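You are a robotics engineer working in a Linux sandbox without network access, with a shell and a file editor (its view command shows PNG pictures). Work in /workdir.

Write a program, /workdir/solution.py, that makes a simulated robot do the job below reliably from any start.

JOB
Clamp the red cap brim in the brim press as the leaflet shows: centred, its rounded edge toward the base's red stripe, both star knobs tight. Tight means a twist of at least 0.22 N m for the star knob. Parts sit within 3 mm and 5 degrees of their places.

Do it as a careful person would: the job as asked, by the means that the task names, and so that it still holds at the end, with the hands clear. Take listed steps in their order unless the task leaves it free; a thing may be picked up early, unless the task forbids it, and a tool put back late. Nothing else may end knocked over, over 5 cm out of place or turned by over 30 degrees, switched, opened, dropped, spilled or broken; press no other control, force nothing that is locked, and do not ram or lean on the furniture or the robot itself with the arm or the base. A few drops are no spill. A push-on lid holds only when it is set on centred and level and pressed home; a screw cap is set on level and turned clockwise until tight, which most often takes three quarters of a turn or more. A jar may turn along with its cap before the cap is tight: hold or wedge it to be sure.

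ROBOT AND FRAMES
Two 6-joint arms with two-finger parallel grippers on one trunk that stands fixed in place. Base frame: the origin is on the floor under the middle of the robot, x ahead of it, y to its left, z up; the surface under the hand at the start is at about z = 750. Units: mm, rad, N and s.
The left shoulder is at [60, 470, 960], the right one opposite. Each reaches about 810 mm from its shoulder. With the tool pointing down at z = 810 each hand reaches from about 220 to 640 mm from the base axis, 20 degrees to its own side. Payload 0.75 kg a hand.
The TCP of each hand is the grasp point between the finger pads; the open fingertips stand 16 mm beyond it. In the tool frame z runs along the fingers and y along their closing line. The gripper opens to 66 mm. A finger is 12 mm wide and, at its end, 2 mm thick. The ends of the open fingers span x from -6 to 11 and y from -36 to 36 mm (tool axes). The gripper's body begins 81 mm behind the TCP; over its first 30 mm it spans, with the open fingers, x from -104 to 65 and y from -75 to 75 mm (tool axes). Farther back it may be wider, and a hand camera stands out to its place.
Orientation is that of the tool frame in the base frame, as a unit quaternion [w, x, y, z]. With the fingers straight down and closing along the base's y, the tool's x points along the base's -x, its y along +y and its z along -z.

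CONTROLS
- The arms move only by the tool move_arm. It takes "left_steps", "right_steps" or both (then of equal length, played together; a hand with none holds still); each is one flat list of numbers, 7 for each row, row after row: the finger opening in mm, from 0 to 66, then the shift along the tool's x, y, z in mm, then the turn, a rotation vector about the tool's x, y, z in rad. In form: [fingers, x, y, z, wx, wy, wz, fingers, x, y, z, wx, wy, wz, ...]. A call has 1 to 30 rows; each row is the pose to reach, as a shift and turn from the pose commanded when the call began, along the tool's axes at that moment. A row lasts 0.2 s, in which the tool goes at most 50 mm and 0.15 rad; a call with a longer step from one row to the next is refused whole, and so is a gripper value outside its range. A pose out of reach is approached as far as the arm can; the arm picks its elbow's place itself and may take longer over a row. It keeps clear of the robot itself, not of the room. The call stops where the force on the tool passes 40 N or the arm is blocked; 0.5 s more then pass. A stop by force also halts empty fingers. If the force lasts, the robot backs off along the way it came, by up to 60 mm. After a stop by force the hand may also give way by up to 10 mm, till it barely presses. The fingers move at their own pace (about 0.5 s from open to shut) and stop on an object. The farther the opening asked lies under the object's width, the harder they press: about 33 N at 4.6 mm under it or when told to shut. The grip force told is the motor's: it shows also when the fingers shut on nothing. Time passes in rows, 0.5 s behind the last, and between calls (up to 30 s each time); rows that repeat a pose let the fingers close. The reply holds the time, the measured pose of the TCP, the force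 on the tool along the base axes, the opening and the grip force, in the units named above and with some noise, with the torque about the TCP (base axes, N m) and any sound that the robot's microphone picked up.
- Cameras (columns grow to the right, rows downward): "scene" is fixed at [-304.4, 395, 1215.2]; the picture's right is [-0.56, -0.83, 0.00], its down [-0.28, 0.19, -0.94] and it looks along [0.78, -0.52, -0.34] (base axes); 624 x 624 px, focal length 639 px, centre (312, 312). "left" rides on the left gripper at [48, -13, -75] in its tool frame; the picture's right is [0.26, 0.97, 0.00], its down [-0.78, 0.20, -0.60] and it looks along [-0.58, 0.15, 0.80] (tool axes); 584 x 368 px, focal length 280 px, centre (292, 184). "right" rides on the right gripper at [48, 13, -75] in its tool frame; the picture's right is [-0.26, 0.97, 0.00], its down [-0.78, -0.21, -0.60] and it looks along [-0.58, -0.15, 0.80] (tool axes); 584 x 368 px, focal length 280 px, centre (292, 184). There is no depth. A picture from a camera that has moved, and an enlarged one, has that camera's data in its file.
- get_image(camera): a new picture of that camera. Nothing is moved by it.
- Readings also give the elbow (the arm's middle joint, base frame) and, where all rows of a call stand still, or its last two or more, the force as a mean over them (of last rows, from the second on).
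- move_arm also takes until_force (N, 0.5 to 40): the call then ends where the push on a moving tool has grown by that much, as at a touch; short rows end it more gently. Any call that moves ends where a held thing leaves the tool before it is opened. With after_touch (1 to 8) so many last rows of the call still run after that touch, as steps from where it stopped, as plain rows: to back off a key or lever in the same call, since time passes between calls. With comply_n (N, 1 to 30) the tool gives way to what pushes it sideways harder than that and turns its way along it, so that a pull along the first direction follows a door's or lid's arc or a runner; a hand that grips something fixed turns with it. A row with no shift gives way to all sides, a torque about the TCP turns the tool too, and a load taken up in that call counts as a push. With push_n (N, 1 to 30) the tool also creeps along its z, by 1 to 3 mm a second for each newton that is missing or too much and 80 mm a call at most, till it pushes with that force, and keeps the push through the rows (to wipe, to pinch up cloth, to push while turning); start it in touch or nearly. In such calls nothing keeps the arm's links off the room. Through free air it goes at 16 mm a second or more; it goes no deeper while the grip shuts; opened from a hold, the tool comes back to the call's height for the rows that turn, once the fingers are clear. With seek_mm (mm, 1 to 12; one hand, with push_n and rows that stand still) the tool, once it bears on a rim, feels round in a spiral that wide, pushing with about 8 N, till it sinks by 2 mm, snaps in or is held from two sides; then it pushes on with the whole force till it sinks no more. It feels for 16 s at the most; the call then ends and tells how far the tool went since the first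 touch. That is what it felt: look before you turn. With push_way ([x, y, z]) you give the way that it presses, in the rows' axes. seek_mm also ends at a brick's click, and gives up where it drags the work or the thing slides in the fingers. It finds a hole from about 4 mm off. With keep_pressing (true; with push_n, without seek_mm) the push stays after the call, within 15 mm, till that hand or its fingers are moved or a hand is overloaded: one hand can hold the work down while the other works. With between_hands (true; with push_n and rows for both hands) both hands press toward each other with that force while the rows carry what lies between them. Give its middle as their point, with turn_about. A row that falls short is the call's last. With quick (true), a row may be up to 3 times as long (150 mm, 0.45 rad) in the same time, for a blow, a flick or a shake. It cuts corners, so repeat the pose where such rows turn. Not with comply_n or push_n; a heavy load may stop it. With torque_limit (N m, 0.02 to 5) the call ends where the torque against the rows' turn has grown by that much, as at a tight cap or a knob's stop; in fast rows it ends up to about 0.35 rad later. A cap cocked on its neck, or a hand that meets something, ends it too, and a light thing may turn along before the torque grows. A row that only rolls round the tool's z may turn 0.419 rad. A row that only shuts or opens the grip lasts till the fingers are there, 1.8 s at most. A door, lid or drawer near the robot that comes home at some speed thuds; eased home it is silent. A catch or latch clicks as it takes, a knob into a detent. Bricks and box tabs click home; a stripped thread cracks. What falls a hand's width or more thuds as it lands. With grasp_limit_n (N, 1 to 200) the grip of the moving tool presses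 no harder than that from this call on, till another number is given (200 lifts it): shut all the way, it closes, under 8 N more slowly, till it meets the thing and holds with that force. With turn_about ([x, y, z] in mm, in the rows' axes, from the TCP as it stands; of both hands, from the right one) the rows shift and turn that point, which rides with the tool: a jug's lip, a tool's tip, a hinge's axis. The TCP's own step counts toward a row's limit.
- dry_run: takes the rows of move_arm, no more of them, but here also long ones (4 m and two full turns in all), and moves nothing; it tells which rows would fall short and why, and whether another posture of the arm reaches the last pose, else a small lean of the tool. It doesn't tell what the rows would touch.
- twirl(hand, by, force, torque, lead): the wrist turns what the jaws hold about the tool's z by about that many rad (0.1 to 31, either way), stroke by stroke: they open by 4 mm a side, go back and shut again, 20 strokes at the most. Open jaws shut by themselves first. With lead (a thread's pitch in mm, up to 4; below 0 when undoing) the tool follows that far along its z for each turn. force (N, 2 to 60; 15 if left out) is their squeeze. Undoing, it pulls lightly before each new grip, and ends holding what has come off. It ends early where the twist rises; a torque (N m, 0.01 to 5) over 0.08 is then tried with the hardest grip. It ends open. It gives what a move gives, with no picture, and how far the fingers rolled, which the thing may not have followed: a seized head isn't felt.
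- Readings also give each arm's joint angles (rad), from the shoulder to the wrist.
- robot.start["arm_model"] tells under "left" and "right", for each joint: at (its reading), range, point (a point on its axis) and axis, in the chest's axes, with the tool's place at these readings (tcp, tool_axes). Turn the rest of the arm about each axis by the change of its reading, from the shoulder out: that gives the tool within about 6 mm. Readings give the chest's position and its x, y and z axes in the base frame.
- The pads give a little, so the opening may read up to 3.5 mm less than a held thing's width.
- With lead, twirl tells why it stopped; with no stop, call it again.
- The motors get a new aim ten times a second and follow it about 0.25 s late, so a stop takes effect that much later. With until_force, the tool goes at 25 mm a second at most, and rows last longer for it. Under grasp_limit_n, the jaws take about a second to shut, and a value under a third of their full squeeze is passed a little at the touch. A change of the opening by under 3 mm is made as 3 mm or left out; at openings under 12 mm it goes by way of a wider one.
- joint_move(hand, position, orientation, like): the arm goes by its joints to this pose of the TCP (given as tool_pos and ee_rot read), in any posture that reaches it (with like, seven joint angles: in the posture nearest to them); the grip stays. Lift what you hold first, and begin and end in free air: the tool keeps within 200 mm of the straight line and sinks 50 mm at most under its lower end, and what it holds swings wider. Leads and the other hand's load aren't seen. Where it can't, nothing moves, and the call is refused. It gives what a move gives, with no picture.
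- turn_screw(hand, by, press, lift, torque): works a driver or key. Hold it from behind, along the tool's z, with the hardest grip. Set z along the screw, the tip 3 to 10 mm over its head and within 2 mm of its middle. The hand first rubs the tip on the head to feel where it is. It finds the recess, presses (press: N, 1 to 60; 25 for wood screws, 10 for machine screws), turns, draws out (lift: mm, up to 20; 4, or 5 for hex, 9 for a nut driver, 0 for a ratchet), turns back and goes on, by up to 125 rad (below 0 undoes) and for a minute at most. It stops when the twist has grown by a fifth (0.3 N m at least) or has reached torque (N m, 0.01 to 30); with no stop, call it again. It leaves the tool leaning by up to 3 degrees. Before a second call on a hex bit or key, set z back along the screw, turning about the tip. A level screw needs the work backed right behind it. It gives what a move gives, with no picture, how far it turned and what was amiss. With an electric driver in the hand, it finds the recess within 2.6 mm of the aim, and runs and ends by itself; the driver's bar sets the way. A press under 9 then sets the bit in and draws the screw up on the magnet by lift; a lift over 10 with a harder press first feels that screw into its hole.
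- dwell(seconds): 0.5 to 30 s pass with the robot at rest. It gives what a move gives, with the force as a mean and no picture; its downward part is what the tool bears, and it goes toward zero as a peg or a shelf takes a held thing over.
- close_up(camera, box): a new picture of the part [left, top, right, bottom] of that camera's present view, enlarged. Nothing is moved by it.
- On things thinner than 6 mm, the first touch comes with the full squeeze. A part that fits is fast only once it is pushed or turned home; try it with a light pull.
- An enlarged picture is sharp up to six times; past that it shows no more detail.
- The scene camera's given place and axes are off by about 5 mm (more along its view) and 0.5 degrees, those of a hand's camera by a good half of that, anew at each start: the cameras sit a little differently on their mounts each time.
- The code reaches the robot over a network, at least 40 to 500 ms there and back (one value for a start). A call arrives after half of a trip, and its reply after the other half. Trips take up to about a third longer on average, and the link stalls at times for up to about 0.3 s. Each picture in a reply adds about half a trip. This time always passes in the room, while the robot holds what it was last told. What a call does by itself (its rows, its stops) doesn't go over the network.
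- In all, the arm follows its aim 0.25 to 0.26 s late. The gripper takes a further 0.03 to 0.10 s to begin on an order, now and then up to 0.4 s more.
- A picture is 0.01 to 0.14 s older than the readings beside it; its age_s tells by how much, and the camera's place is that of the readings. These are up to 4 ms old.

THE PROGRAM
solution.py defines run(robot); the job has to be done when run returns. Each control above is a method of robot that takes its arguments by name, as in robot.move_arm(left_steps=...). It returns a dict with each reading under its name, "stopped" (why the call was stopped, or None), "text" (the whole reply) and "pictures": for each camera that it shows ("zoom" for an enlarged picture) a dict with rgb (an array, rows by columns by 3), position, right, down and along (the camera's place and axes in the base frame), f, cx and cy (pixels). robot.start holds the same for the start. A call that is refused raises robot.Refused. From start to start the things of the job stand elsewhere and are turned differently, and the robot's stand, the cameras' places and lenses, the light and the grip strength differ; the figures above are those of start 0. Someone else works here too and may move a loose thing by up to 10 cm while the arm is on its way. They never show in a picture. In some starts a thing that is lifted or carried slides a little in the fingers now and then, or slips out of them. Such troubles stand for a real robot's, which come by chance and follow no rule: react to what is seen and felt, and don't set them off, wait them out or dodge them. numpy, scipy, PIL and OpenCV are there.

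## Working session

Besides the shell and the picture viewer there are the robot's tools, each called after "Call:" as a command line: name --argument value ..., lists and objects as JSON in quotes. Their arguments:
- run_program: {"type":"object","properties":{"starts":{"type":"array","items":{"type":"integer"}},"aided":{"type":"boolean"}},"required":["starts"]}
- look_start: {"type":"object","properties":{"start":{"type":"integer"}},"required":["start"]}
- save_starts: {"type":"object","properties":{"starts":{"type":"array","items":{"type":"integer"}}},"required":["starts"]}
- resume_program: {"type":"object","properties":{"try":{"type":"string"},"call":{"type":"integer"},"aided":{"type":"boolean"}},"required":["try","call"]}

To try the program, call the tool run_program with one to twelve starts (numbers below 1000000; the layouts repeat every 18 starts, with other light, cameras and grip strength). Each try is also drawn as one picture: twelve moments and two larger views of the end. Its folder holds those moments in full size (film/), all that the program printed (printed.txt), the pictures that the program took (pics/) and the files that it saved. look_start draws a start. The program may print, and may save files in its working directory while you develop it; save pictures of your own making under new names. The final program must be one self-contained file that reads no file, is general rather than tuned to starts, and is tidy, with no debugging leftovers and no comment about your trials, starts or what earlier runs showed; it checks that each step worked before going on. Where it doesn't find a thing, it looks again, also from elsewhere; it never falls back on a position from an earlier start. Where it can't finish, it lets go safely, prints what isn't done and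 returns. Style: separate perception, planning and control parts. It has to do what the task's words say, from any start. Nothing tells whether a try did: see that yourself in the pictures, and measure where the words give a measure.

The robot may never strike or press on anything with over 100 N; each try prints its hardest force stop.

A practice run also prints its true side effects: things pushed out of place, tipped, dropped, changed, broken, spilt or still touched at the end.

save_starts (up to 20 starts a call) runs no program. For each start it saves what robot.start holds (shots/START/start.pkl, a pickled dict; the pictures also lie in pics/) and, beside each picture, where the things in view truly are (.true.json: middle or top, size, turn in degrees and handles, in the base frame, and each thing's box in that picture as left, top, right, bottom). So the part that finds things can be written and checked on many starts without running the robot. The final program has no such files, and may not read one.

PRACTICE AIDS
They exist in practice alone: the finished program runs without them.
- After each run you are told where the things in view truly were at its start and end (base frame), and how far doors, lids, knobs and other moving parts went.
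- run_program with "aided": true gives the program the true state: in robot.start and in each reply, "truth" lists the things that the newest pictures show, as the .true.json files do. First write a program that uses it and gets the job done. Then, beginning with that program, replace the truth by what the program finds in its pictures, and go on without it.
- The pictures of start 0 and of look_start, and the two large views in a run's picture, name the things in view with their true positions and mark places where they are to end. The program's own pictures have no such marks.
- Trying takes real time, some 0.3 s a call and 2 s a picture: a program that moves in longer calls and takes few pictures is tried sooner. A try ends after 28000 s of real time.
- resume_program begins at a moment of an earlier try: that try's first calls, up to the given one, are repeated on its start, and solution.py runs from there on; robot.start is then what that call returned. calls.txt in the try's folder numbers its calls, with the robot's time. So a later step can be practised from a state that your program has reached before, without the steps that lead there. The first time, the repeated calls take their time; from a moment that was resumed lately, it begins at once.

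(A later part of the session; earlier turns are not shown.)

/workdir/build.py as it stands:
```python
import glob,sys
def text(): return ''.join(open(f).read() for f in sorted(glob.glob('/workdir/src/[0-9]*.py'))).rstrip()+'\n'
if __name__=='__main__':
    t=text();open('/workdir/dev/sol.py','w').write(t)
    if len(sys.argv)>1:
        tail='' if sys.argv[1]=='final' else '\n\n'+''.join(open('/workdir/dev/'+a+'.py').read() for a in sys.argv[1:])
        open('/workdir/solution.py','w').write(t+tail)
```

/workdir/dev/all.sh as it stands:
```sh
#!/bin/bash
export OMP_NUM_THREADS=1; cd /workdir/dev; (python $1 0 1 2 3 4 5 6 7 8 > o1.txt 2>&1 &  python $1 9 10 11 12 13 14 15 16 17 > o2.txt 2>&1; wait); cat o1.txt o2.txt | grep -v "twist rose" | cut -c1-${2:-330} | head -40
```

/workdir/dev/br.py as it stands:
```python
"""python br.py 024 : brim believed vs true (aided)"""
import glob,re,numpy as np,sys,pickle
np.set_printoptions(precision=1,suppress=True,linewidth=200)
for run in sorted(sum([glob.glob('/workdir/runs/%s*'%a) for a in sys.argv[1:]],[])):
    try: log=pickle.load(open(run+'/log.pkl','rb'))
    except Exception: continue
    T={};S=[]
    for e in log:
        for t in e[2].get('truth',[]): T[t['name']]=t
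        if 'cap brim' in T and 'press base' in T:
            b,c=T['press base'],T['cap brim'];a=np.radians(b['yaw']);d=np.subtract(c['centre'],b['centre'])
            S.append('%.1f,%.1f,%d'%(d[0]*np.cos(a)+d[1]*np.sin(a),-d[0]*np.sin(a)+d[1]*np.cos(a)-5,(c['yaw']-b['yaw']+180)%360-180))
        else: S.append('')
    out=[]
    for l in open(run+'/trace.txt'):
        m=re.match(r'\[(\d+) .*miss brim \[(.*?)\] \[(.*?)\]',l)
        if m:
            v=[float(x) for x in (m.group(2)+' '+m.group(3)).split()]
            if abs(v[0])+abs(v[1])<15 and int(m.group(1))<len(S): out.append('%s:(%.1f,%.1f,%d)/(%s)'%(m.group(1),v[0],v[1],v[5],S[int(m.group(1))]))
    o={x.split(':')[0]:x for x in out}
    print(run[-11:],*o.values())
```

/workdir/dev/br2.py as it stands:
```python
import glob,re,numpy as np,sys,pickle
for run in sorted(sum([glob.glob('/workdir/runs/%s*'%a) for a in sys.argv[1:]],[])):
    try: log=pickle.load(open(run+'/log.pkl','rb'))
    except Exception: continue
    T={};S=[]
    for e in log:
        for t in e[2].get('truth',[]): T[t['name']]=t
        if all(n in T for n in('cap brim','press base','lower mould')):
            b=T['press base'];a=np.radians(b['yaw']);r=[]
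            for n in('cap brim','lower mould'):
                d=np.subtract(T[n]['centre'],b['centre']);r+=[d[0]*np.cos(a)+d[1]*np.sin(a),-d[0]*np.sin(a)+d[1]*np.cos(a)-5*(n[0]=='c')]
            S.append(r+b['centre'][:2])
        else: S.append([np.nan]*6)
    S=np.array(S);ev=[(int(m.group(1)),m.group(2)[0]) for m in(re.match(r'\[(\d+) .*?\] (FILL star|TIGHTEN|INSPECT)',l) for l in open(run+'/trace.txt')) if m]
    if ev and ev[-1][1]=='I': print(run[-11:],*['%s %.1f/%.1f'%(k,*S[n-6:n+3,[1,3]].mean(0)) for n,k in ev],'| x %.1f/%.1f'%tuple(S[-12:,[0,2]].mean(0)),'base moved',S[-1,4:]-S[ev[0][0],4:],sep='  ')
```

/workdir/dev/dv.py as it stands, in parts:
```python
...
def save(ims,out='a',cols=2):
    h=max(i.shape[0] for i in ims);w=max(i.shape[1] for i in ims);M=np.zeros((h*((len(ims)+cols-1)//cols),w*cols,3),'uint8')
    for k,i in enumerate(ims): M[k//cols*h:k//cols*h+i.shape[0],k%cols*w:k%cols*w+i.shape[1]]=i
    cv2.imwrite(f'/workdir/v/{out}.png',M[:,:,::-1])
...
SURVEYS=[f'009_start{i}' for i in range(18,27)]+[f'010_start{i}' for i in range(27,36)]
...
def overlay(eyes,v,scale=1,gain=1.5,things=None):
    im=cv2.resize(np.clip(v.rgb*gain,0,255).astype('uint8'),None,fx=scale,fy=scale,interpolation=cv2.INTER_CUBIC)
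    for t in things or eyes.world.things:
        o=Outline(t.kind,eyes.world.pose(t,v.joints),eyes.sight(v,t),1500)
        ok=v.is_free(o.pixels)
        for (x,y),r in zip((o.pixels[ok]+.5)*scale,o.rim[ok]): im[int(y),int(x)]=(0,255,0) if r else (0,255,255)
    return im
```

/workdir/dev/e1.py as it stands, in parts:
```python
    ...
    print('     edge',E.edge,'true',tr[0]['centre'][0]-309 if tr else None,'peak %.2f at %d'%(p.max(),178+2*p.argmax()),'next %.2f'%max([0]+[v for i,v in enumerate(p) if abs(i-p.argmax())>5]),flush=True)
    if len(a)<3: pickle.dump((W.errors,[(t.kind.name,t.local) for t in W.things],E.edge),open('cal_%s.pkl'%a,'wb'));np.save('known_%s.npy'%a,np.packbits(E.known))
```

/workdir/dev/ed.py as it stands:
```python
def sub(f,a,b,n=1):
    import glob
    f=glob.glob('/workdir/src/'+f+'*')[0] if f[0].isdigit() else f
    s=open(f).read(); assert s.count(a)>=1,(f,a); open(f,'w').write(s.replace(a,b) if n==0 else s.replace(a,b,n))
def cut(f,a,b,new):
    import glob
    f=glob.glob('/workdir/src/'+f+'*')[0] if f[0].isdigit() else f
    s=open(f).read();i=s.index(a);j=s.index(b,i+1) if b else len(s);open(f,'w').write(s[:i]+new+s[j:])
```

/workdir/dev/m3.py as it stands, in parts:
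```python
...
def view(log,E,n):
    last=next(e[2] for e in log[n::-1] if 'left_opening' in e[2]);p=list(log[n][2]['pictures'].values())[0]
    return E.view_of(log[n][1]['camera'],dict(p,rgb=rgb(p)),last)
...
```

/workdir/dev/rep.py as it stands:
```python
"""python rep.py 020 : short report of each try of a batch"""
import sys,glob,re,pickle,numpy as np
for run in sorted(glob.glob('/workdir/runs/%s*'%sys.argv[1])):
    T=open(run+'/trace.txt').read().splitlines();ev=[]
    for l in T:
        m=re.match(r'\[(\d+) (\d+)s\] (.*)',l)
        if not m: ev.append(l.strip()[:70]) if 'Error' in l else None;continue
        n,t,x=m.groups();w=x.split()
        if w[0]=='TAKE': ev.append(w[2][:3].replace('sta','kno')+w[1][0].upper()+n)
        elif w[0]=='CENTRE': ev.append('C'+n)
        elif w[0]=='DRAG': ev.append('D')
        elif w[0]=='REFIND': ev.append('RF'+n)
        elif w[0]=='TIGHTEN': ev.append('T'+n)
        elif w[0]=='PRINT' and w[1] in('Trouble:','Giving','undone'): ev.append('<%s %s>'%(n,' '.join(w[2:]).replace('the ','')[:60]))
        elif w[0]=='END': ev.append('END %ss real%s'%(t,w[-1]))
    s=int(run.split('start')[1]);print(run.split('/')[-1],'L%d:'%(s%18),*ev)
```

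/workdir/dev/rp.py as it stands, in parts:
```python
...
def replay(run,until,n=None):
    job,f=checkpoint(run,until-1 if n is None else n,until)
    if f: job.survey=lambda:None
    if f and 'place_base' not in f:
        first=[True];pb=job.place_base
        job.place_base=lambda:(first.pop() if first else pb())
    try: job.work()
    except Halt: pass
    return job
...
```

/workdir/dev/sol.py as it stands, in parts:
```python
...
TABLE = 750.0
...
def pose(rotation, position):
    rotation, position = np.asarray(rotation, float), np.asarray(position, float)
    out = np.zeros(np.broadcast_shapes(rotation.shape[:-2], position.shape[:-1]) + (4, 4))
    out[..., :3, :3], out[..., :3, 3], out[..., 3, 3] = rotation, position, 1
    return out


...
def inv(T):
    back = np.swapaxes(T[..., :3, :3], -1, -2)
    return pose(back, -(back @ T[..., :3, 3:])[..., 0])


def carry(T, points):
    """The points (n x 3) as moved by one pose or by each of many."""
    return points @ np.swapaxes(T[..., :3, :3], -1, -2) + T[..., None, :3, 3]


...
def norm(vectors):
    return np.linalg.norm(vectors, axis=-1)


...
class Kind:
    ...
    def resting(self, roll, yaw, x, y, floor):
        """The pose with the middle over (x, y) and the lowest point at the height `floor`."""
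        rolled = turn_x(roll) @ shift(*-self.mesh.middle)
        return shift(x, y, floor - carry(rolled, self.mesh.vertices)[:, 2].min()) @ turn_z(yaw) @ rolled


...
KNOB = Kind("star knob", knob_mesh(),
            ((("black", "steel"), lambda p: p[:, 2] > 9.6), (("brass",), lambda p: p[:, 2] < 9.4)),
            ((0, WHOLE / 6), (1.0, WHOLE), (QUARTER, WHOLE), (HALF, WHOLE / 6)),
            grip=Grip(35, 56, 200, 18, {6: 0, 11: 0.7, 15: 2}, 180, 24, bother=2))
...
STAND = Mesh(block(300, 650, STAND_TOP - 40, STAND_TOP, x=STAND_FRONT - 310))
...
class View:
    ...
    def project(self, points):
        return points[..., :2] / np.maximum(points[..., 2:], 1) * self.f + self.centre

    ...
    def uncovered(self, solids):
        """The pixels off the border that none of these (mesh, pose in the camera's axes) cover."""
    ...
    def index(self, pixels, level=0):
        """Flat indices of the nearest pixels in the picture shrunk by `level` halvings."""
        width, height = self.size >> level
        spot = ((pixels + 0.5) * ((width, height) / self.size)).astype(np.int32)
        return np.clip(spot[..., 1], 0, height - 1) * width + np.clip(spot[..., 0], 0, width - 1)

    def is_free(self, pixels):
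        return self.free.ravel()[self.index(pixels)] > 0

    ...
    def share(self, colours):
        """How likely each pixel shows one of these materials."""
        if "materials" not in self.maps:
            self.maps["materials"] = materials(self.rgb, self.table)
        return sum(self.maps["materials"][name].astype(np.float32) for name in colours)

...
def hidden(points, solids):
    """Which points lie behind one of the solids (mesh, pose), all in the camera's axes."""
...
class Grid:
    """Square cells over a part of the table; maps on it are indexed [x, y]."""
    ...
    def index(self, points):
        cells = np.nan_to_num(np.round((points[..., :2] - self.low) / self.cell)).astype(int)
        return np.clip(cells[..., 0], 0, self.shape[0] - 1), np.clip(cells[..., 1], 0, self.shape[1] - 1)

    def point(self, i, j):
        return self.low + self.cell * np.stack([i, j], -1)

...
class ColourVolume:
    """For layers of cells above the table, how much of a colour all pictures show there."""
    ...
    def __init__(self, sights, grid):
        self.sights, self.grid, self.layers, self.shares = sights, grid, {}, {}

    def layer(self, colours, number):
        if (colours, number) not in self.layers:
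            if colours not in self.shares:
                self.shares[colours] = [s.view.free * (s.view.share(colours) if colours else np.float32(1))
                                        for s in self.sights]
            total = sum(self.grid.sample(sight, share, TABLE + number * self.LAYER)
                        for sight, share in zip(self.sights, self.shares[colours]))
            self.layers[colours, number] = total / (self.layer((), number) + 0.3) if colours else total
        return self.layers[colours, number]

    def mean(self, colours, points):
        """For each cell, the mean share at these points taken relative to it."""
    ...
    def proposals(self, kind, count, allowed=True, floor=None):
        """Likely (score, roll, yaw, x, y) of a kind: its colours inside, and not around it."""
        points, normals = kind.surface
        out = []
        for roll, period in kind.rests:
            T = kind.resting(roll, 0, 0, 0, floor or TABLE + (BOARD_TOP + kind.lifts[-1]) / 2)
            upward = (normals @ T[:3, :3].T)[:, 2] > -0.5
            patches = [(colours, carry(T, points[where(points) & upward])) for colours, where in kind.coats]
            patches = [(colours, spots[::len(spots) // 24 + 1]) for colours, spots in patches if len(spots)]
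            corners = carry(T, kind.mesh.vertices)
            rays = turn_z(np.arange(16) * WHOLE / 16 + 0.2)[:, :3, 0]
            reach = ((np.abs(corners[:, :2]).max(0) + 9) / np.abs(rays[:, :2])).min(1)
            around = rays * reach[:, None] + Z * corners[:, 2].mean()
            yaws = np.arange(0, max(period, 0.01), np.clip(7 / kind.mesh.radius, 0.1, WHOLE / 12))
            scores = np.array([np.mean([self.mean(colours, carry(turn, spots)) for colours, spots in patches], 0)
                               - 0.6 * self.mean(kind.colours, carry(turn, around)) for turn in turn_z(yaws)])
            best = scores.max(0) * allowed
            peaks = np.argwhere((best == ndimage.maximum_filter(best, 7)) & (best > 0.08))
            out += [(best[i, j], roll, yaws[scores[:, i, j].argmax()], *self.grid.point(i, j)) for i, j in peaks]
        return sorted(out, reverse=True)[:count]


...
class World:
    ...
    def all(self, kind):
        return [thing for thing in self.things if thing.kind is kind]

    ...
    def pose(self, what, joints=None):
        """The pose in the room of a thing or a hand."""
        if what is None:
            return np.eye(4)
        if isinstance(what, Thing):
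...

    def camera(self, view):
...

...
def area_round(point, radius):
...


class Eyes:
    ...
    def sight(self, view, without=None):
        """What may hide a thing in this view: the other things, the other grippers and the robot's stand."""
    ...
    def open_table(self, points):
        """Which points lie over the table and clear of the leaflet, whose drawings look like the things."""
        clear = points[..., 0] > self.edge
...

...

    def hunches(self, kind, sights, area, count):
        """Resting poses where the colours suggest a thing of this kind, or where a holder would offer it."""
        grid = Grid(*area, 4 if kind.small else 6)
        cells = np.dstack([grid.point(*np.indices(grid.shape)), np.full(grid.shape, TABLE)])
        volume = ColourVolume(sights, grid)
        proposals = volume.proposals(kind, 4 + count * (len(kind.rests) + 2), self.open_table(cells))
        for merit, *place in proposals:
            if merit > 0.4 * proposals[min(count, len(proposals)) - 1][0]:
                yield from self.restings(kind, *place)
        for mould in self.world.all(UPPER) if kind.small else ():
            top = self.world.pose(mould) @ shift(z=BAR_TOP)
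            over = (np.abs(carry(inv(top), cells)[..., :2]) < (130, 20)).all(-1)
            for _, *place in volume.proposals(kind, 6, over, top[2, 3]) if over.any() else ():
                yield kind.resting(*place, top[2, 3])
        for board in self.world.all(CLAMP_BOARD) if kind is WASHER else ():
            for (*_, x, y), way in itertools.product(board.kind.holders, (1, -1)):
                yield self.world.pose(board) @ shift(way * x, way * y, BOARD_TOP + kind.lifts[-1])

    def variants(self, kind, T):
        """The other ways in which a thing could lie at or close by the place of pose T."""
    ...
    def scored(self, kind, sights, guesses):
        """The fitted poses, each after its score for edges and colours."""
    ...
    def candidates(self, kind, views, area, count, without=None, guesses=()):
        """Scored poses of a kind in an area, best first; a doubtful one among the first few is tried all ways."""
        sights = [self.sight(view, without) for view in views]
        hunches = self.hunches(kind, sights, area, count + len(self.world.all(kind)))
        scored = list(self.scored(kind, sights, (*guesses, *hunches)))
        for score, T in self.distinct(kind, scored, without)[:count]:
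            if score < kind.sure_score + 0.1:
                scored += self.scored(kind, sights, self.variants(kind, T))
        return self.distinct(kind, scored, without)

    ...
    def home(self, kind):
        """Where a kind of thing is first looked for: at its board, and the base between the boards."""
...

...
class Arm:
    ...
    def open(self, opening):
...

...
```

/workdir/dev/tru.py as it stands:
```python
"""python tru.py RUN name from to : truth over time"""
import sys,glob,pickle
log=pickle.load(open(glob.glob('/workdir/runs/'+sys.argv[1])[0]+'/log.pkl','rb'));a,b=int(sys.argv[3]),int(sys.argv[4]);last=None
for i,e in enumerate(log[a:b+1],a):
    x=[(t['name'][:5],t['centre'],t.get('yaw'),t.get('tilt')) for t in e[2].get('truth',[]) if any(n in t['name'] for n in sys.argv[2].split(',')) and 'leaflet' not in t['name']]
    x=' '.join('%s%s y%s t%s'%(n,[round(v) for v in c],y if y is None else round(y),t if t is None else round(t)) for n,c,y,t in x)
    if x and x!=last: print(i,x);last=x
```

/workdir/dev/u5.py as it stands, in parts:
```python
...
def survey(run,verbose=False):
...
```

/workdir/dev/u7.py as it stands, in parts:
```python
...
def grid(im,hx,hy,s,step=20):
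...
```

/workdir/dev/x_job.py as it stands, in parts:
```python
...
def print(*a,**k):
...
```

```bash
cd /workdir; python dev/rep.py 025; python dev/br2.py 025; python dev/br.py 025 | cut -c1-420; grep "cand star" runs/025_start76/trace.txt | cut -c1-150; python dev/tru.py 025_start76 knob 0 90 | tail -4
```

```text
025_start76 L4: <82 up: star knob is nowhere to be seen> <83 ['lower mould', 'brim', 'sleeve', 'sleeve', 'upper mould', '> END 252s real470
025_start77 L5: D <47 way leads out of left arm's reach.> D RF65 D RF82 D RF100 lowL107 lowL147 lowR173 briL189 sleR209 sleR226 uppR252 wasR272 wasR287 knoR302 T320 knoR399 T422 <520 []> END 1048s real2618
025_start78 L6: D RF64 lowL70 briL89 sleR109 sleR125 uppR145 wasR165 wasR180 knoR195 T213 knoR291 knoR306 T328 <417 []> END 930s real2276
025_start79 L7: D RF52 D RF69 D RF87 D RF104 lowL111 briL126 briL149 sleR168 sleR185 uppR206 wasR228 wasR244 knoL262 knoR277 knoL292 knoR307 T326 knoR405 knoL420 T444 <532 []> END 1110s real2630
025_start80 L8: D RF50 D RF67 D RF84 D RF101 lowL107 lowL122 briL143 sleR164 sleR180 uppR200 wasR220 wasR235 knoR250 T268 knoR345 knoR360 knoR374 knoR388 T410 <500 []> END 1027s real2512
025_start81 L9: D RF50 lowL57 briL77 sleR96 sleR113 uppR133 wasR187 wasR202 knoR217 T235 knoR310 T333 <420 []> END 844s real2191
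025_start82 L10: D RF50 D RF67 D RF85 D RF102 D RF119 lowL125 briL141 sleR161 sleR178 sleL192 uppR214 wasR241 wasL257 knoR276 T295 knoR374 knoL389 knoL405 T428 <521 []> END 1111s real2587
025_start77  F -0.5/-0.8  T -0.5/-0.4  F -0.5/0.0  T -0.0/0.0  I -0.0/0.0  | x 0.5/0.0  base moved  [-2. -4.]
025_start78  F -0.2/-0.8  T -0.3/-0.2  F -0.2/-0.2  T 0.6/0.6  I 1.3/0.6  | x 1.4/0.8  base moved  [-5. -7.]
025_start79  F -0.9/0.0  T -0.8/0.0  F -0.6/-1.0  T -0.6/0.0  I -0.6/0.0  | x -0.6/0.0  base moved  [-3. -1.]
025_start80  F -0.8/0.0  T 0.5/1.2  F -0.0/0.0  T 0.6/0.8  I 1.4/0.7  | x -0.4/-0.7  base moved  [ -8. -10.]
025_start81  F -0.5/-0.8  T -0.5/-0.8  F -0.0/-0.8  T -0.5/0.0  I -1.4/-0.9  | x 0.2/0.5  base moved  [-3. -5.]
025_start82  F 0.6/0.0  T 0.1/0.5  F 0.5/0.5  T 0.6/0.0  I -0.0/0.8  | x 0.4/0.7  base moved  [0. 0.]
025_start76
025_start77 205:(-1.3,-0.4,0)/(-0.4,-0.5,0) 209:(-0.4,-0.3,0)/(-0.4,-0.5,0) 248:(-0.4,0.1,0)/(-0.4,-0.5,0) 252:(-0.3,0.5,0)/(-0.4,-0.5,0) 268:(-0.1,0.1,0)/(-0.4,-0.5,0) 272:(-0.2,0.1,0)/(-0.4,-0.5,0) 418:(0.4,-0.4,0)/(0.5,-0.0,0) 422:(-0.1,-0.3,0)/(0.5,-0.0,0) 507:(-0.0,-0.2,0)/(0.5,-0.0,0) 512:(0.0,0.2,0)/(0.5,-0.0,0) 518:(-0.4,0.7,0)/(0.5,-0.0,0)
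025_start78 104:(-0.3,-0.2,0)/(1.3,-0.2,1) 109:(0.0,0.4,0)/(1.3,-0.2,1) 141:(0.7,0.6,0)/(1.3,-0.2,1) 145:(0.7,0.5,0)/(1.3,-0.2,1) 161:(0.8,0.2,0)/(1.3,-0.2,1) 165:(0.9,0.3,0)/(1.3,-0.2,1) 324:(1.3,0.4,0)/(0.8,0.6,0) 328:(0.6,0.6,0)/(0.8,0.6,0) 403:(0.6,0.4,0)/(1.4,1.3,1) 408:(0.8,1.2,0)/(1.4,1.3,1) 415:(1.0,1.1,0)/(1.4,1.3,1)
025_start79 141:(-0.1,-1.4,0)/(0.0,-1.8,1) 145:(-0.6,-2.2,0)/(0.0,-1.8,1) 149:(-0.4,-2.3,0)/(0.0,-1.8,1) 164:(-0.1,-1.0,0)/(0.4,-0.9,0) 168:(-0.4,-0.9,0)/(0.4,-0.9,0) 201:(-0.6,-0.9,0)/(0.4,-0.9,0) 206:(-1.3,-1.1,0)/(0.4,-0.9,0) 223:(-1.2,-1.1,0)/(0.4,-0.9,0) 228:(-1.7,-1.0,0)/(0.4,-0.9,0) 440:(-1.1,-0.4,0)/(-0.6,-0.6,0) 444:(-1.2,-0.4,0)/(-0.6,-0.6,0) 520:(-1.6,-1.0,0)/(-0.6,-0.6,0) 525:(-1.4,-1.2,0)/(-0.6,-0.6,0) 5
025_start80 159:(-0.7,-1.0,0)/(0.2,-0.8,0) 164:(-0.0,-0.6,0)/(0.2,-0.8,0) 196:(-0.0,-1.0,0)/(0.2,-0.8,0) 200:(-0.1,-0.8,0)/(0.2,-0.8,0) 216:(-0.1,-0.8,0)/(0.2,-0.8,0) 220:(0.5,-0.4,0)/(0.2,-0.8,0) 406:(0.5,-0.2,0)/(0.5,0.6,0) 410:(0.3,0.6,0)/(0.5,0.6,0) 488:(-0.3,0.7,0)/(-0.4,1.4,0) 493:(0.2,1.4,0)/(-0.4,1.4,0) 499:(0.6,0.8,0)/(-0.4,1.4,0)
025_start81 92:(0.1,0.5,0)/(-0.4,-0.5,0) 96:(-0.2,-0.0,0)/(-0.4,-0.5,0) 129:(-0.4,-0.2,0)/(-0.4,-0.5,0) 133:(-0.4,-0.3,0)/(-0.4,-0.5,0) 183:(-0.4,-0.3,0)/(-0.4,-0.5,0) 187:(0.5,0.5,0)/(-0.4,-0.5,0) 329:(-0.7,-0.2,0)/(-0.4,-0.5,0) 333:(-1.6,0.9,0)/(-0.4,-0.5,0) 407:(-1.6,0.9,0)/(0.2,-1.4,0) 412:(-0.8,-0.1,0)/(0.2,-1.4,0) 418:(-0.7,-0.4,0)/(0.2,-1.4,0)
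025_start82 156:(0.4,0.7,0)/(-0.6,0.6,0) 161:(0.4,0.9,0)/(-0.6,0.6,0) 209:(0.4,0.7,0)/(-0.6,0.6,0) 214:(0.4,0.9,0)/(-0.6,0.6,0) 236:(0.3,0.9,0)/(-0.6,0.6,0) 241:(0.1,1.1,0)/(-0.6,0.6,0) 423:(0.5,0.7,0)/(-0.4,0.6,0) 428:(-0.0,1.1,0)/(-0.4,0.6,0) 508:(0.1,1.0,0)/(0.4,-0.0,0) 514:(0.2,1.0,0)/(0.4,-0.0,0) 520:(0.1,0.7,0)/(0.4,-0.0,0)
[39 85s] cand star knob 85@[434, -95, 773] 25@[605, -396, 767] 17@[606, -360, 765]
[46 129s] cand star knob 18@[605, -358, 766] 13@[183, -312, 770]
[50 143s] cand star knob 13@[182, -312, 769] 13@[182, -337, 770]
[57 161s] cand star knob 15@[604, -362, 768] 9@[185, 97, 768]
[64 190s] cand star knob 13@[603, -362, 769] 12@[182, -312, 769]
[78 226s] cand star knob 27@[198, 336, 763] 13@[605, -358, 766]
[82 240s] cand star knob 21@[185, 335, 765] 13@[597, -392, 766]
52 star [430, -95, 771] y-176 t1 star [209, -117, 763] y72 t0
54 star [430, -95, 771] y-176 t1
57 star [430, -95, 771] y-176 t1 star [209, -117, 763] y72 t0
67 star [430, -95, 771] y-176 t1
```

```bash
cd /workdir/dev; cat > t4.py <<'EOF'
from rp import *
import sol
job=replay('025_start76',83);e=job.eyes;print('edge',e.edge)
p=np.array([[209,-117,763.]]);ims=[]
for n,v in VIEWS.items():
    c=job.world.camera(v);px=v.project(carry(inv(c),p))[0];s=e.sight(v)
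    if (px>0).all() and (px<v.size).all() and carry(inv(c),p)[0,2]>0:
        print(n,v.camera,px.round(),c[:3,3].round(),v.is_free(px[None]),hidden(carry(inv(c),p),s.solids))
        if v.is_free(px[None])[0]:
            im=(255*(v.rgb/np.quantile(v.rgb,.98)).clip(0,1)**.8).astype('uint8');x,y=np.clip(px.astype(int)-(73,46),0,v.size-(146,92));im=cv2.resize(im[y:y+92,x:x+146],None,fx=2.5,fy=2.5,interpolation=cv2.INTER_CUBIC);cv2.putText(im,str(n),(4,16),0,.55,(255,255,0));ims.append(im)
save(ims,cols=3);pickle.dump((job.world,e.edge,e.tables,VIEWS),open('/tmp/s76.pkl','wb'))
EOF
OMP_NUM_THREADS=1 python t4.py 2>&1 | tail -22
```

```text
Traceback (most recent call last):
  File "/workdir/dev/t4.py", line 3, in <module>
    job=replay('025_start76',83);e=job.eyes;print('edge',e.edge)
  File "/workdir/dev/rp.py", line 37, in replay
    try: job.work()
         ~~~~~~~~^^
  File "/workdir/dev/sol.py", line 2596, in work
    self.survey()
    ~~~~~~~~~~~^^
  File "/workdir/dev/sol.py", line 2532, in survey
    worker.find(seat.kind, views)
    ~~~~~~~~~~~^^^^^^^^^^^^^^^^^^
  File "/workdir/dev/sol.py", line 2094, in find
    T, more = self.search(kind, self.eyes.home(kind), self.SEARCH[2:], views=views)
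              ~~~~~~~~~~~^^^^^^^^^^^^^^^^^^^^^^^^^^^^^^^^^^^^^^^^^^^^^^^^^^^^^^^^^^
  File "/workdir/dev/sol.py", line 2090, in search
    raise Trouble(f"the {kind.name} is nowhere to be seen")
sol.Trouble: the star knob is nowhere to be seen
```

View /workdir/v/a.png

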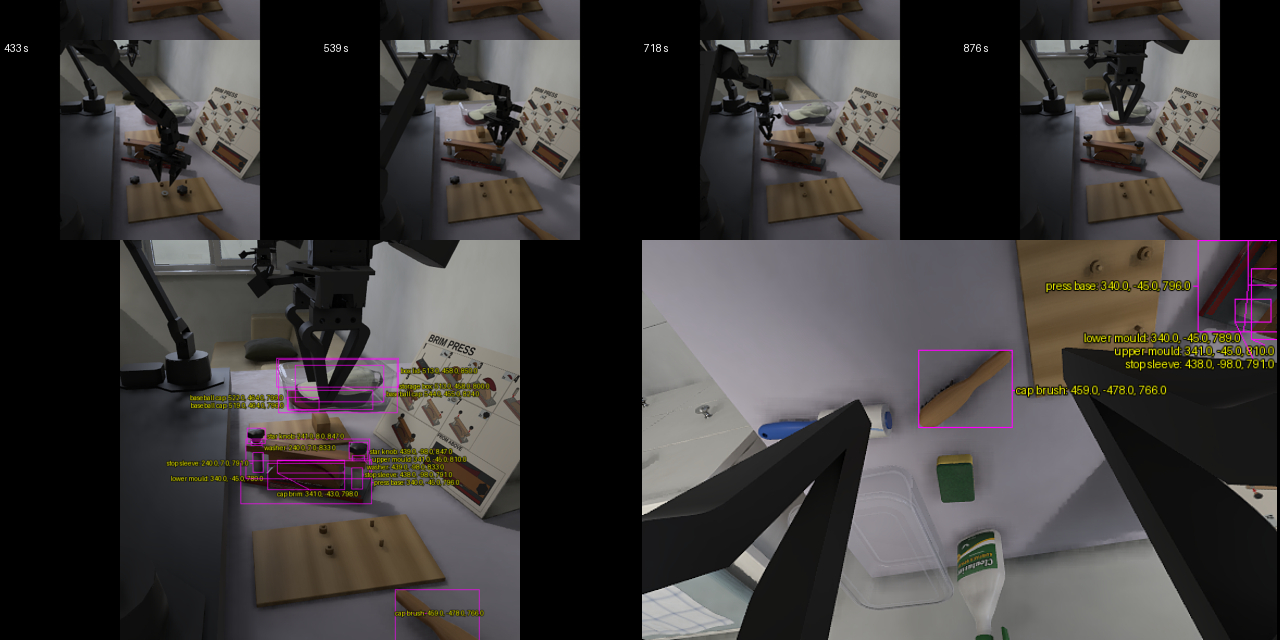

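```bash
cd /workdir/dev; sed -i 's/    except Halt: pass/    except (Halt,Trouble): pass/' rp.py; OMP_NUM_THREADS=1 python t4.py 2>&1 | tail -22
```

```text
edge 182.0
3 scene [372. 493.] [-470. -730. 1275.] [ True] [ True]
12 left [471. 357.] [ 457.  239. 1095.] [False] [False]
17 right [ 89. 263.] [ 532. -163. 1098.] [False] [False]
20 right [383. 330.] [ 381. -300. 1100.] [ True] [False]
22 right [245. 349.] [ 462. -233. 1099.] [ True] [False]
24 right [240. 329.] [ 464. -107. 1099.] [ True] [False]
26 right [359. 289.] [ 387. -177. 1100.] [ True] [False]
28 right [399. 133.] [ 304. -117. 1097.] [False] [False]
30 right [148. 336.] [ 533.  -42. 1098.] [False] [False]
42 right [443.  81.] [ 233. -215. 1007.] [ True] [False]
44 right [276. 311.] [ 244. -381. 1002.] [ True] [False]
52 right [232. 137.] [ 230.  -34. 1007.] [ True] [False]
57 right [434. 332.] [ 256.   74. 1005.] [ True] [False]
Traceback (most recent call last):
  File "/workdir/dev/t4.py", line 11, in <module>
    save(ims,cols=3);pickle.dump((job.world,e.edge,e.tables,VIEWS),open('/tmp/s76.pkl','wb'))
                     ~~~~~~~~~~~^^^^^^^^^^^^^^^^^^^^^^^^^^^^^^^^^^^^^^^^^^^^^^^^^^^^^^^^^^^^^
_pickle.PicklingError: Can't pickle <function <lambda> at 0x7f5cf997ae80>: attribute lookup <lambda> on sol failed
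```

View /workdir/v/a.png

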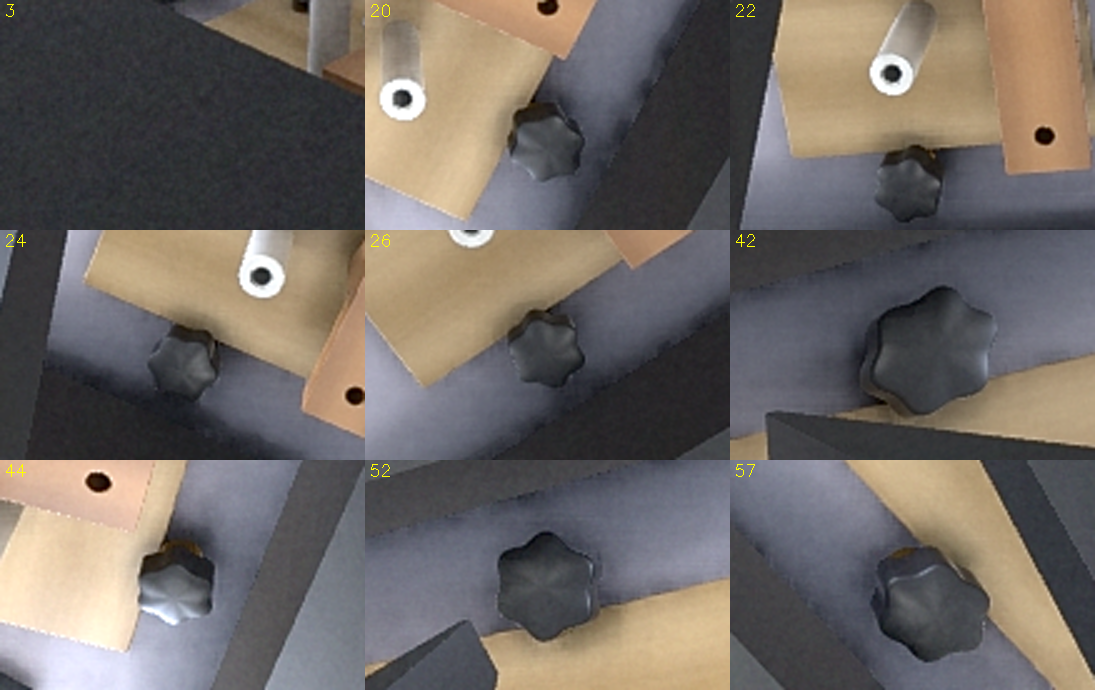

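```bash
cd /workdir/dev; cat ../src/28_colour.py; cat > t5.py <<'EOF'
from rp import *
job=replay('025_start76',40);e=job.eyes
views=[v for n,v in VIEWS.items()];sights=[e.sight(v) for v in views]
area=area_round(e.home(KNOB),270);grid=Grid(*area,4);vol=ColourVolume(sights,grid)
cells=np.dstack([grid.point(*np.indices(grid.shape)),np.full(grid.shape,TABLE)])
P=vol.proposals(KNOB,60,e.open_table(cells))
for i,p in enumerate(P):
    if i<14 or norm(np.array(p[3:])-(209,-117))<20: print(i,np.round(p,2))
T=KNOB.resting(0,0,209,-117,TABLE);print([round(s,2) for s,_ in e.scored(KNOB,sights,e.variants(KNOB,T))][:4])
ims=[cv2.resize(np.dstack([(255*vol.layer(c,k)).clip(0,255).astype('uint8')[::-1,::-1]]*3),None,fx=3,fy=3,interpolation=0) for c,k in((('black','steel'),3),(('black',),3),(('steel',),3))]
save(ims,cols=3)
EOF
OMP_NUM_THREADS=1 python t5.py 2>&1 | tail -22
```

```text
# ======================================================================================
# Perception: colours
# ======================================================================================

# For each material, the mean of (log brightness, log red/green, log green/blue) relative
# to the table top, and the lower triangle of the root of their covariance.
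COLOURS = {
    "table": ((-0.05, 0.00, 0.00), (0.220, 0.003, 0.019, 0.002, 0.008, 0.018)),
    "board": ((-0.31, 0.18, 0.41), (0.260, -0.008, 0.026, -0.028, 0.028, 0.036)),
    "mould": ((-0.48, 0.32, 0.48), (0.260, -0.029, 0.030, -0.054, 0.040, 0.042)),
    "stripe": ((-0.72, 0.80, 0.11), (0.180, -0.100, 0.120, -0.011, 0.011, 0.028)),
    "brim": ((-0.83, 0.90, -0.10), (0.230, -0.050, 0.070, 0.000, -0.011, 0.028)),
    "steel": ((-0.71, -0.09, 0.02), (0.200, 0.011, 0.022, 0.008, 0.004, 0.020)),
    "black": ((-1.25, -0.03, 0.05), (0.280, -0.004, 0.034, -0.003, 0.016, 0.038)),
    "white": ((0.05, 0.00, 0.13), (0.300, -0.032, 0.038, -0.040, 0.045, 0.024)),
    "zinc": ((-0.20, -0.03, 0.09), (0.220, 0.001, 0.019, -0.004, 0.007, 0.019)),
    "brass": ((-0.75, 0.22, 0.75), (0.350, -0.010, 0.060, -0.030, 0.040, 0.130)),
}
HUES = np.array([[1 / 3, 1 / 3, 1 / 3], [1, -1, 0], [0, 1, -1]], np.float32)


def hues(rgb):
    return np.log(cv2.GaussianBlur(rgb.astype(np.float32), (0, 0), 0.8) + 3) @ HUES.T


def materials(rgb, table):
    """The probability of each material at each pixel, given the hues of the table top."""
    features = (hues(rgb) - np.float32(table)).reshape(-1, 3).T
    odds = {}
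    for name, (mean, triangle) in COLOURS.items():
        root = np.zeros((3, 3), np.float32)
        root[np.tril_indices(3)] = triangle
        distance = np.square(np.linalg.inv(root) @ (features - np.float32(mean)[:, None])).sum(0)
        odds[name] = (1 + distance / 8) ** -5.5 / root.diagonal().prod()
    total = sum(odds.values()) + 0.3
    return {name: (value / total).reshape(rgb.shape[:2]).astype(np.float16) for name, value in odds.items()}


def table_hues(samples):
    """The commonest colour among the brighter, less yellow samples of the work area."""
    bright = samples[samples[:, 0] > np.quantile(samples[:, 0], 0.4)]
    warmth = bright[:, 1] + bright[:, 2]
    mode = np.median(bright[warmth < np.quantile(warmth, 0.4)], axis=0)
    for _ in range(10):
        weights = np.exp(-0.5 * np.square((samples - mode) / (0.3, 0.04, 0.04)).sum(1))
        mode = weights @ samples / weights.sum()
    return mode

0 [   0.37    1.      1.98  434.   -100.69]
1 [   0.36    1.57    3.29  430.   -100.69]
2 [   0.35    1.      1.32  610.   -360.69]
3 [   0.34    1.      1.32  602.   -380.69]
4 [  0.33   0.     0.33 438.   -96.69]
5 [   0.33    1.57    1.32  602.   -380.69]
6 [   0.33    1.57    1.32  606.   -360.69]
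7 [   0.32    0.      0.33  610.   -356.69]
8 [   0.32    1.57    4.28  586.   -364.69]
9 [  0.3    1.     4.61 194.   115.31]
10 [  0.3    1.57   4.61 190.   115.31]
11 [   0.28    3.14    0.66  598.   -356.69]
12 [   0.28    1.57    4.61  190.   -388.69]
13 [   0.27    1.      4.94  194.   -384.69]
20 [   0.23    0.      0.    202.   -120.69]
21 [   0.22    3.14    0.    202.   -120.69]
24 [   0.22    1.      4.28  218.   -124.69]
39 [   0.2     1.57    4.61  222.   -124.69]
47 [   0.19    1.57    0.    202.   -104.69]
[np.float64(0.28), np.float64(0.67), np.float64(0.71), np.float64(0.68)]
```

View /workdir/v/a.png

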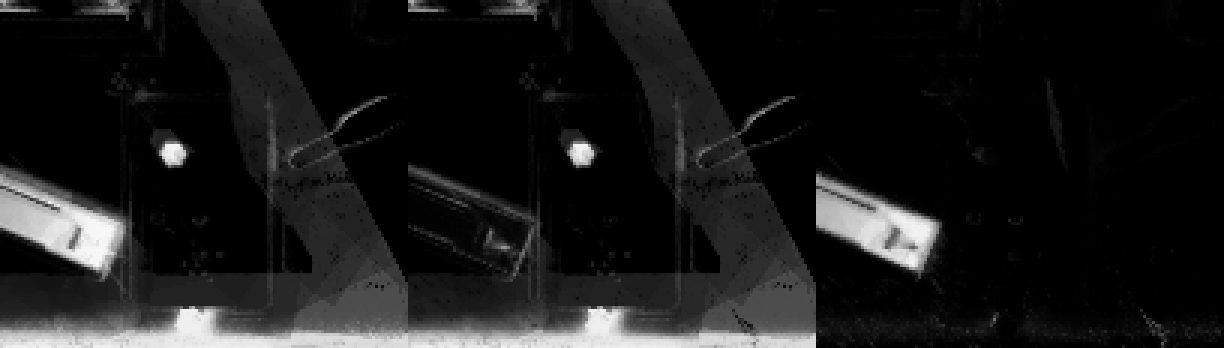

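```bash
cd /workdir; cat > /tmp/e.py <<'EOF'
import sys;sys.path.insert(0,'/workdir/dev')
from ed import *
sub('30','''        self.sights, self.grid, self.layers, self.shares = sights, grid, {}, {}
''','''        self.sights, self.grid, self.layers, self.shares = sights, grid, {}, {}
        self.frees = [sight.view.free * sight.view.uncovered([(STAND, inv(sight.camera))]) for sight in sights]
''')
sub('30','''                self.shares[colours] = [s.view.free * (s.view.share(colours) if colours else np.float32(1))
                                        for s in self.sights]''','''                self.shares[colours] = [free * (sight.view.share(colours) if colours else np.float32(1))
                                        for sight, free in zip(self.sights, self.frees)]''')
sub('30','''            patches = [(colours, spots[::len(spots) // 24 + 1]) for colours, spots in patches if len(spots)]
''','''            weights = np.sqrt([len(spots) for _, spots in patches if len(spots)]) ** (1 + kind.small)
            patches = [(colours, spots[::len(spots) // 24 + 1]) for colours, spots in patches if len(spots)]
''')
sub('30','''            scores = np.array([np.mean([self.mean(colours, carry(turn, spots)) for colours, spots in patches], 0)
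                               - 0.6''','''            scores = np.array([np.average([self.mean(colours, carry(turn, spots)) for colours, spots in patches], 0, weights)
                               - 0.6''')
EOF
python /tmp/e.py; python build.py; cd dev; OMP_NUM_THREADS=1 python t5.py 2>&1 | tail -22; cat u5.py; cat e2.py
```

```text
0 [  0.52   1.     4.61 194.   114.  ]
1 [  0.45   1.57   4.61 190.   114.  ]
2 [  0.44   0.     0.33 194.   114.  ]
3 [  0.43   1.     4.94 214.   -78.  ]
4 [   0.43    1.      4.61  194.   -166.  ]
5 [   0.42    1.      4.94  194.   -150.  ]
6 [  0.4    1.     4.94 198.   -26.  ]
7 [   0.39    1.57    4.61  190.   -174.  ]
8 [  0.37   1.57   0.33 194.   -78.  ]
9 [  0.37   1.57   1.32 182.   -94.  ]
10 [  0.35   1.57   5.93 382.   126.  ]
11 [   0.35    0.      0.66  194.   -146.  ]
12 [  0.34   1.57   1.65 182.   -22.  ]
13 [  0.34   1.     5.93 382.   126.  ]
18 [   0.33    0.      0.99  194.   -130.  ]
23 [   0.32    0.      0.    202.   -114.  ]
50 [   0.23    3.14    0.    202.   -114.  ]
[np.float64(0.29), np.float64(0.28), np.float64(0.32), np.float64(0.33)]
from dv import *
def err(W,t,tr):
    T=W.pose(t);c=t.kind.middle_at(T);best=min([x for x in tr if NAMES.get(x['name']) is t.kind],key=lambda x:norm(x['centre'][:2]-c[:2]),default=None)
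    return (c[:2]-best['centre'][:2],best) if best else (None,None)
def judge(W,tr):
    bad=[];d=np.median([err(W,t,tr)[0] for t in W.things if err(W,t,tr)[1]],0)
    for t in W.things:
        e,b=err(W,t,tr)
        if b is None: continue
        e=e-d;T=W.pose(t);tilt=np.degrees(np.arccos(T[2,2]));z=carry(T,t.kind.mesh.vertices)[:,2].max()
        if t.kind is LEAFLET: e=(T[:2,3]-b['centre'][:2]-d)/2
        dyaw=abs(wrap(heading(T[:3,0])-np.radians(b['yaw']))) if t.kind in(BASE,BRIM,LEAFLET) else 0
        if norm(e)>8 or abs(tilt-b['tilt'])>6 or dyaw>.1 or (abs(z-b['foot_top_z'][1])>7 and 'board' not in t.kind.name): bad.append((t.kind.name,e.round().tolist(),round(tilt),b['tilt'],round(z),b['foot_top_z']))
    return bad
def survey(run,verbose=False):
    log=load(run);log=log[:next((i for i,e in enumerate(log) if i>30 and run[1]=="2" and sum(x[0]=="get_image" for x in log[:i])==17),999)];W=World(log[0][2]);E=Eyes(None,W);V=views_of(log,E);tr=truth_of(log);t0=time.time();msg=[run.split('start')[1]]
    c0=E.candidates
    def cand(k,v,a,n,**kw):
        C=c0(k,v,a,n,**kw);msg.append(k.name[:3]+' '+'/'.join('%d'%(100*c[0]) for c in C[:n+1]));return C
    E.candidates=cand
    E.find_landmarks(V);E.find_all(V)
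    print(*msg,'%.0fs'%(time.time()-t0),len(W.things),judge(W,tr),flush=True)
    return W,E,V
if __name__=='__main__':
    for a in sys.argv[1:]:
        if len(a)>2: survey(a);continue
        W,E,V=survey(SURVEYS[int(a)])
        pickle.dump((W.errors,[(t.kind.name,t.local) for t in W.things],E.tables),open('cal_%s.pkl'%a,'wb'));np.save('known_%s.npy'%a,np.packbits(E.known))
    if len(sys.argv)==2: save([overlay(E,v) for v in V[1:5]+V[7:11]])
from u5 import *
import u5
c0=Eyes.candidates
def cand(s,k,v,a,n,**kw):
    C=c0(s,k,v,a,n,**kw)
    if k.name in sys.argv[1].split(','): print('   ',k.name,*['%d@%s t%d'%(100*c[0],k.middle_at(c[1]).round().astype(int).tolist(),np.degrees(np.arccos(c[1][2,2]))) for c in C[:3]])
    return C
Eyes.candidates=cand
for a in sys.argv[2:]:
    r=a if len(a)>2 else SURVEYS[int(a)];W,E,V=survey(r);print('    true',[(t['name'][:8],t['centre'].round().tolist() if hasattr(t['centre'],'round') else t['centre'],t['tilt']) for t in truth_of(load(r)) if any(n in t['name'] for n in sys.argv[1].split(',')) and t['name'] in NAMES and 'board' not in t['name'] and 'leaf' not in t['name']])
```

```bash
cd /workdir; cat > /tmp/e.py <<'EOF'
import sys;sys.path.insert(0,'/workdir/dev')
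from ed import *
sub('30','''        self.frees = [sight.view.free * sight.view.uncovered([(STAND, inv(sight.camera))]) for sight in sights]
''','')
sub('30','''                self.shares[colours] = [free * (sight.view.share(colours) if colours else np.float32(1))
                                        for sight, free in zip(self.sights, self.frees)]''','''                self.shares[colours] = [s.view.free * (s.view.share(colours) if colours else np.float32(1))
                                        for s in self.sights]''')
sub('40','''        grid = Grid(*area, 4 if kind.small else 6)
''','''        grid = Grid(area[0] - 32, area[1] + 32, 4 if kind.small else 6)
''')
EOF
python /tmp/e.py; python build.py; cd dev; sed -i 's/grid=Grid(\*area,4)/grid=Grid(area[0]-32,area[1]+32,4)/; s/^P=vol/print(e.home(KNOB),len(job.world.things),e.edge);P=vol/' t5.py; OMP_NUM_THREADS=1 python t5.py 2>&1 | tail -22
```

```text
   miss lower mould [-223.5 -188.1   -5.9] [ -0.2  -0.2 -33.3]
[ 368.71 -134.63  749.94] 13 182.0
0 [  0.55   1.     1.98 434.   -96.63]
1 [  0.52   1.57   3.95 434.   -96.63]
2 [   0.47    1.      4.28  218.   -124.63]
3 [  0.46   0.     0.33 438.   -96.63]
4 [   0.43    1.      4.94  190.   -416.63]
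5 [   0.41    1.57    4.61  218.   -124.63]
6 [  0.41   1.     4.94 186.   147.37]
7 [  0.41   1.     5.93 306.    11.37]
8 [  0.38   1.57   1.32 298.    15.37]
9 [  0.38   1.     0.33 362.   155.37]
10 [  0.38   1.57   6.26 186.   163.37]
11 [  0.38   1.     4.28 338.     3.37]
12 [  0.38   1.     3.95 326.    67.37]
13 [  0.37   1.57   6.26 398.   163.37]
20 [   0.35    0.      0.66  210.   -116.63]
58 [   0.24    3.14    0.99  210.   -120.63]
[np.float64(0.3), np.float64(0.57), np.float64(0.55), np.float64(0.72)]
```

```bash
cd /workdir; cat > /tmp/e.py <<'EOF'
import sys;sys.path.insert(0,'/workdir/dev')
from ed import *
sub('40','''        volume = ColourVolume(sights, grid)
        proposals = volume.proposals(kind, 4 + count * (len(kind.rests) + 2), self.open_table(cells))
''','''        volume, allowed = ColourVolume(sights, grid), self.open_table(cells).astype(float)
        for thing in self.world.things:
            if kind.small and thing is not without and set(thing.kind.colours) & set(kind.colours):
                allowed[grid.index(carry(self.world.pose(thing), thing.kind.cloud))] *= 0.6
        proposals = volume.proposals(kind, 4 + count * (len(kind.rests) + 2), allowed)
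''')
sub('40','def hunches(self, kind, sights, area, count):','def hunches(self, kind, sights, area, count, without):')
sub('40','count + len(self.world.all(kind)))','count + len(self.world.all(kind)), without)')
sub('/workdir/dev/u5.py',"""pickle.dump((W.errors,[(t.kind.name,t.local) for t in W.things],E.tables),open('cal_%s.pkl'%a,'wb'))""","""pickle.dump((W.errors,[(t.kind.name,t.local) for t in W.things],E.edge),open('cal_%s.pkl'%a,'wb'))""")
EOF
python /tmp/e.py; python build.py; cd dev; time ./all.sh u5.py 260
```

```text
18 pre 66/45 bri 94 low 80/14 upp 79/34 sta 85/85/63 sle 93/91/30 was 89/84/35 26s 13 []
19 pre 67/28 bri 90 low 85/25 upp 78/23 sta 86/75/35 sle 89/82/23 was 85/84/46 29s 13 []
20 pre 75/41 bri 74 low 95/13 upp 93/39 sta 84/81/19 sle 94/90/38 was 97/95/40 26s 13 []
21 pre 78/39 bri 91 low 89/21 upp 78/31 sta 83/67/26 sle 90/87/27 was 94/94/42 29s 13 []
22 pre 69/13 bri 72 low 80/21 upp 79/37 sta 82/68/19 sle 88/87/21 was 98/98/37 30s 13 []
23 pre 61/9 bri 86 low 84/28 upp 82/39 sta 87/80/20 sle 95/87/21 was 95/93/50 28s 13 [('leaflet', [-8.0, -32.0], 0, 0, 1017, [750.0, 1015.0])]
24 pre 60/23 bri 91 low 74/22 upp 80/28 sta 78/70/28 sle 77/75/44 was 90/84/32 33s 13 []
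25 pre 73/48 bri 93/16 low 89/20 upp 75/37 sta 79/74/21 sle 93/88/28 was 93/92/60 31s 13 []
26 pre 81/29 bri 95 low 98/28 upp 77/32 sta 86/76/23 sle 82/69/23 was 97/95/30 28s 13 []
27 pre 70/28 bri 93 low 89/17 upp 71/28 sta 76/67/20 sle 83/75/18 was 94/94/22 30s 13 []
28 pre 80/28 bri 96 low 80/20 upp 86/30 sta 87/79/23 sle 92/77/31 was 97/96/51 26s 13 []
29 pre 70/28 bri 43/35 low 52/44 upp 76/34 sta 79/78/23 sle 80/66/57 was 89/85/35 27s 11 []
30 pre 88/28 bri 92 low 91/20 upp 86/38 sta 87/82/15 sle 93/83/28 was 97/95/55 25s 13 []
31 pre 78/25 bri 92 low 94/26 upp 85/32 sta 88/83/26 sle 94/82/71 was 92/90/38 26s 13 []
32 pre 68/16 bri 95/32 low 95/8 upp 88/41 sta 83/77/19 sle 89/78/34 was 93/90/52 32s 13 []
33 pre 56/15 bri 91 low 79/22 upp 88/32 sta 91/81/21 sle 90/85/24 was 92/92/51 28s 13 []
34 pre 63/7 bri 94 low 85/10 upp 77/38 sta 79/75/22 sle 91/90/42 was 90/85/37 31s 13 []
35 pre 84/11 bri 89 low 90/13 upp 91/33 sta 84/77/23 sle 96/90/29 was 95/94/41 28s 13 []
real	4m22.041s
user	8m29.302s
sys	0m4.037s
```

```bash
cd /workdir/dev; export OMP_NUM_THREADS=1; python e2.py brim,lower\ mould 11 2>&1 | cut -c1-250; cat > t6.py <<'EOF'
from u5 import *
W,E,V=survey(SURVEYS[11]);save([overlay(E,v) for v in (V[1],V[3],V[-2],V[-1])])
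EOF
python t6.py >/dev/null
```

```text
    brim 43@[533, 362, 787] t12 35@[533, 341, 780] t24 18@[508, 429, 771] t5
    lower mould 52@[317, 425, 774] t7 44@[317, 408, 779] t9 17@[705, 148, 772] t101
29 pre 70/28 bri 43/35 low 52/44 upp 76/34 sta 79/78/23 sle 80/66/57 was 89/85/35 29s 11 []
    true [('lower mo', [318.0, 429.0, 779.0], 13), ('cap brim', [530.0, 365.0, 788.0], 0)]
```

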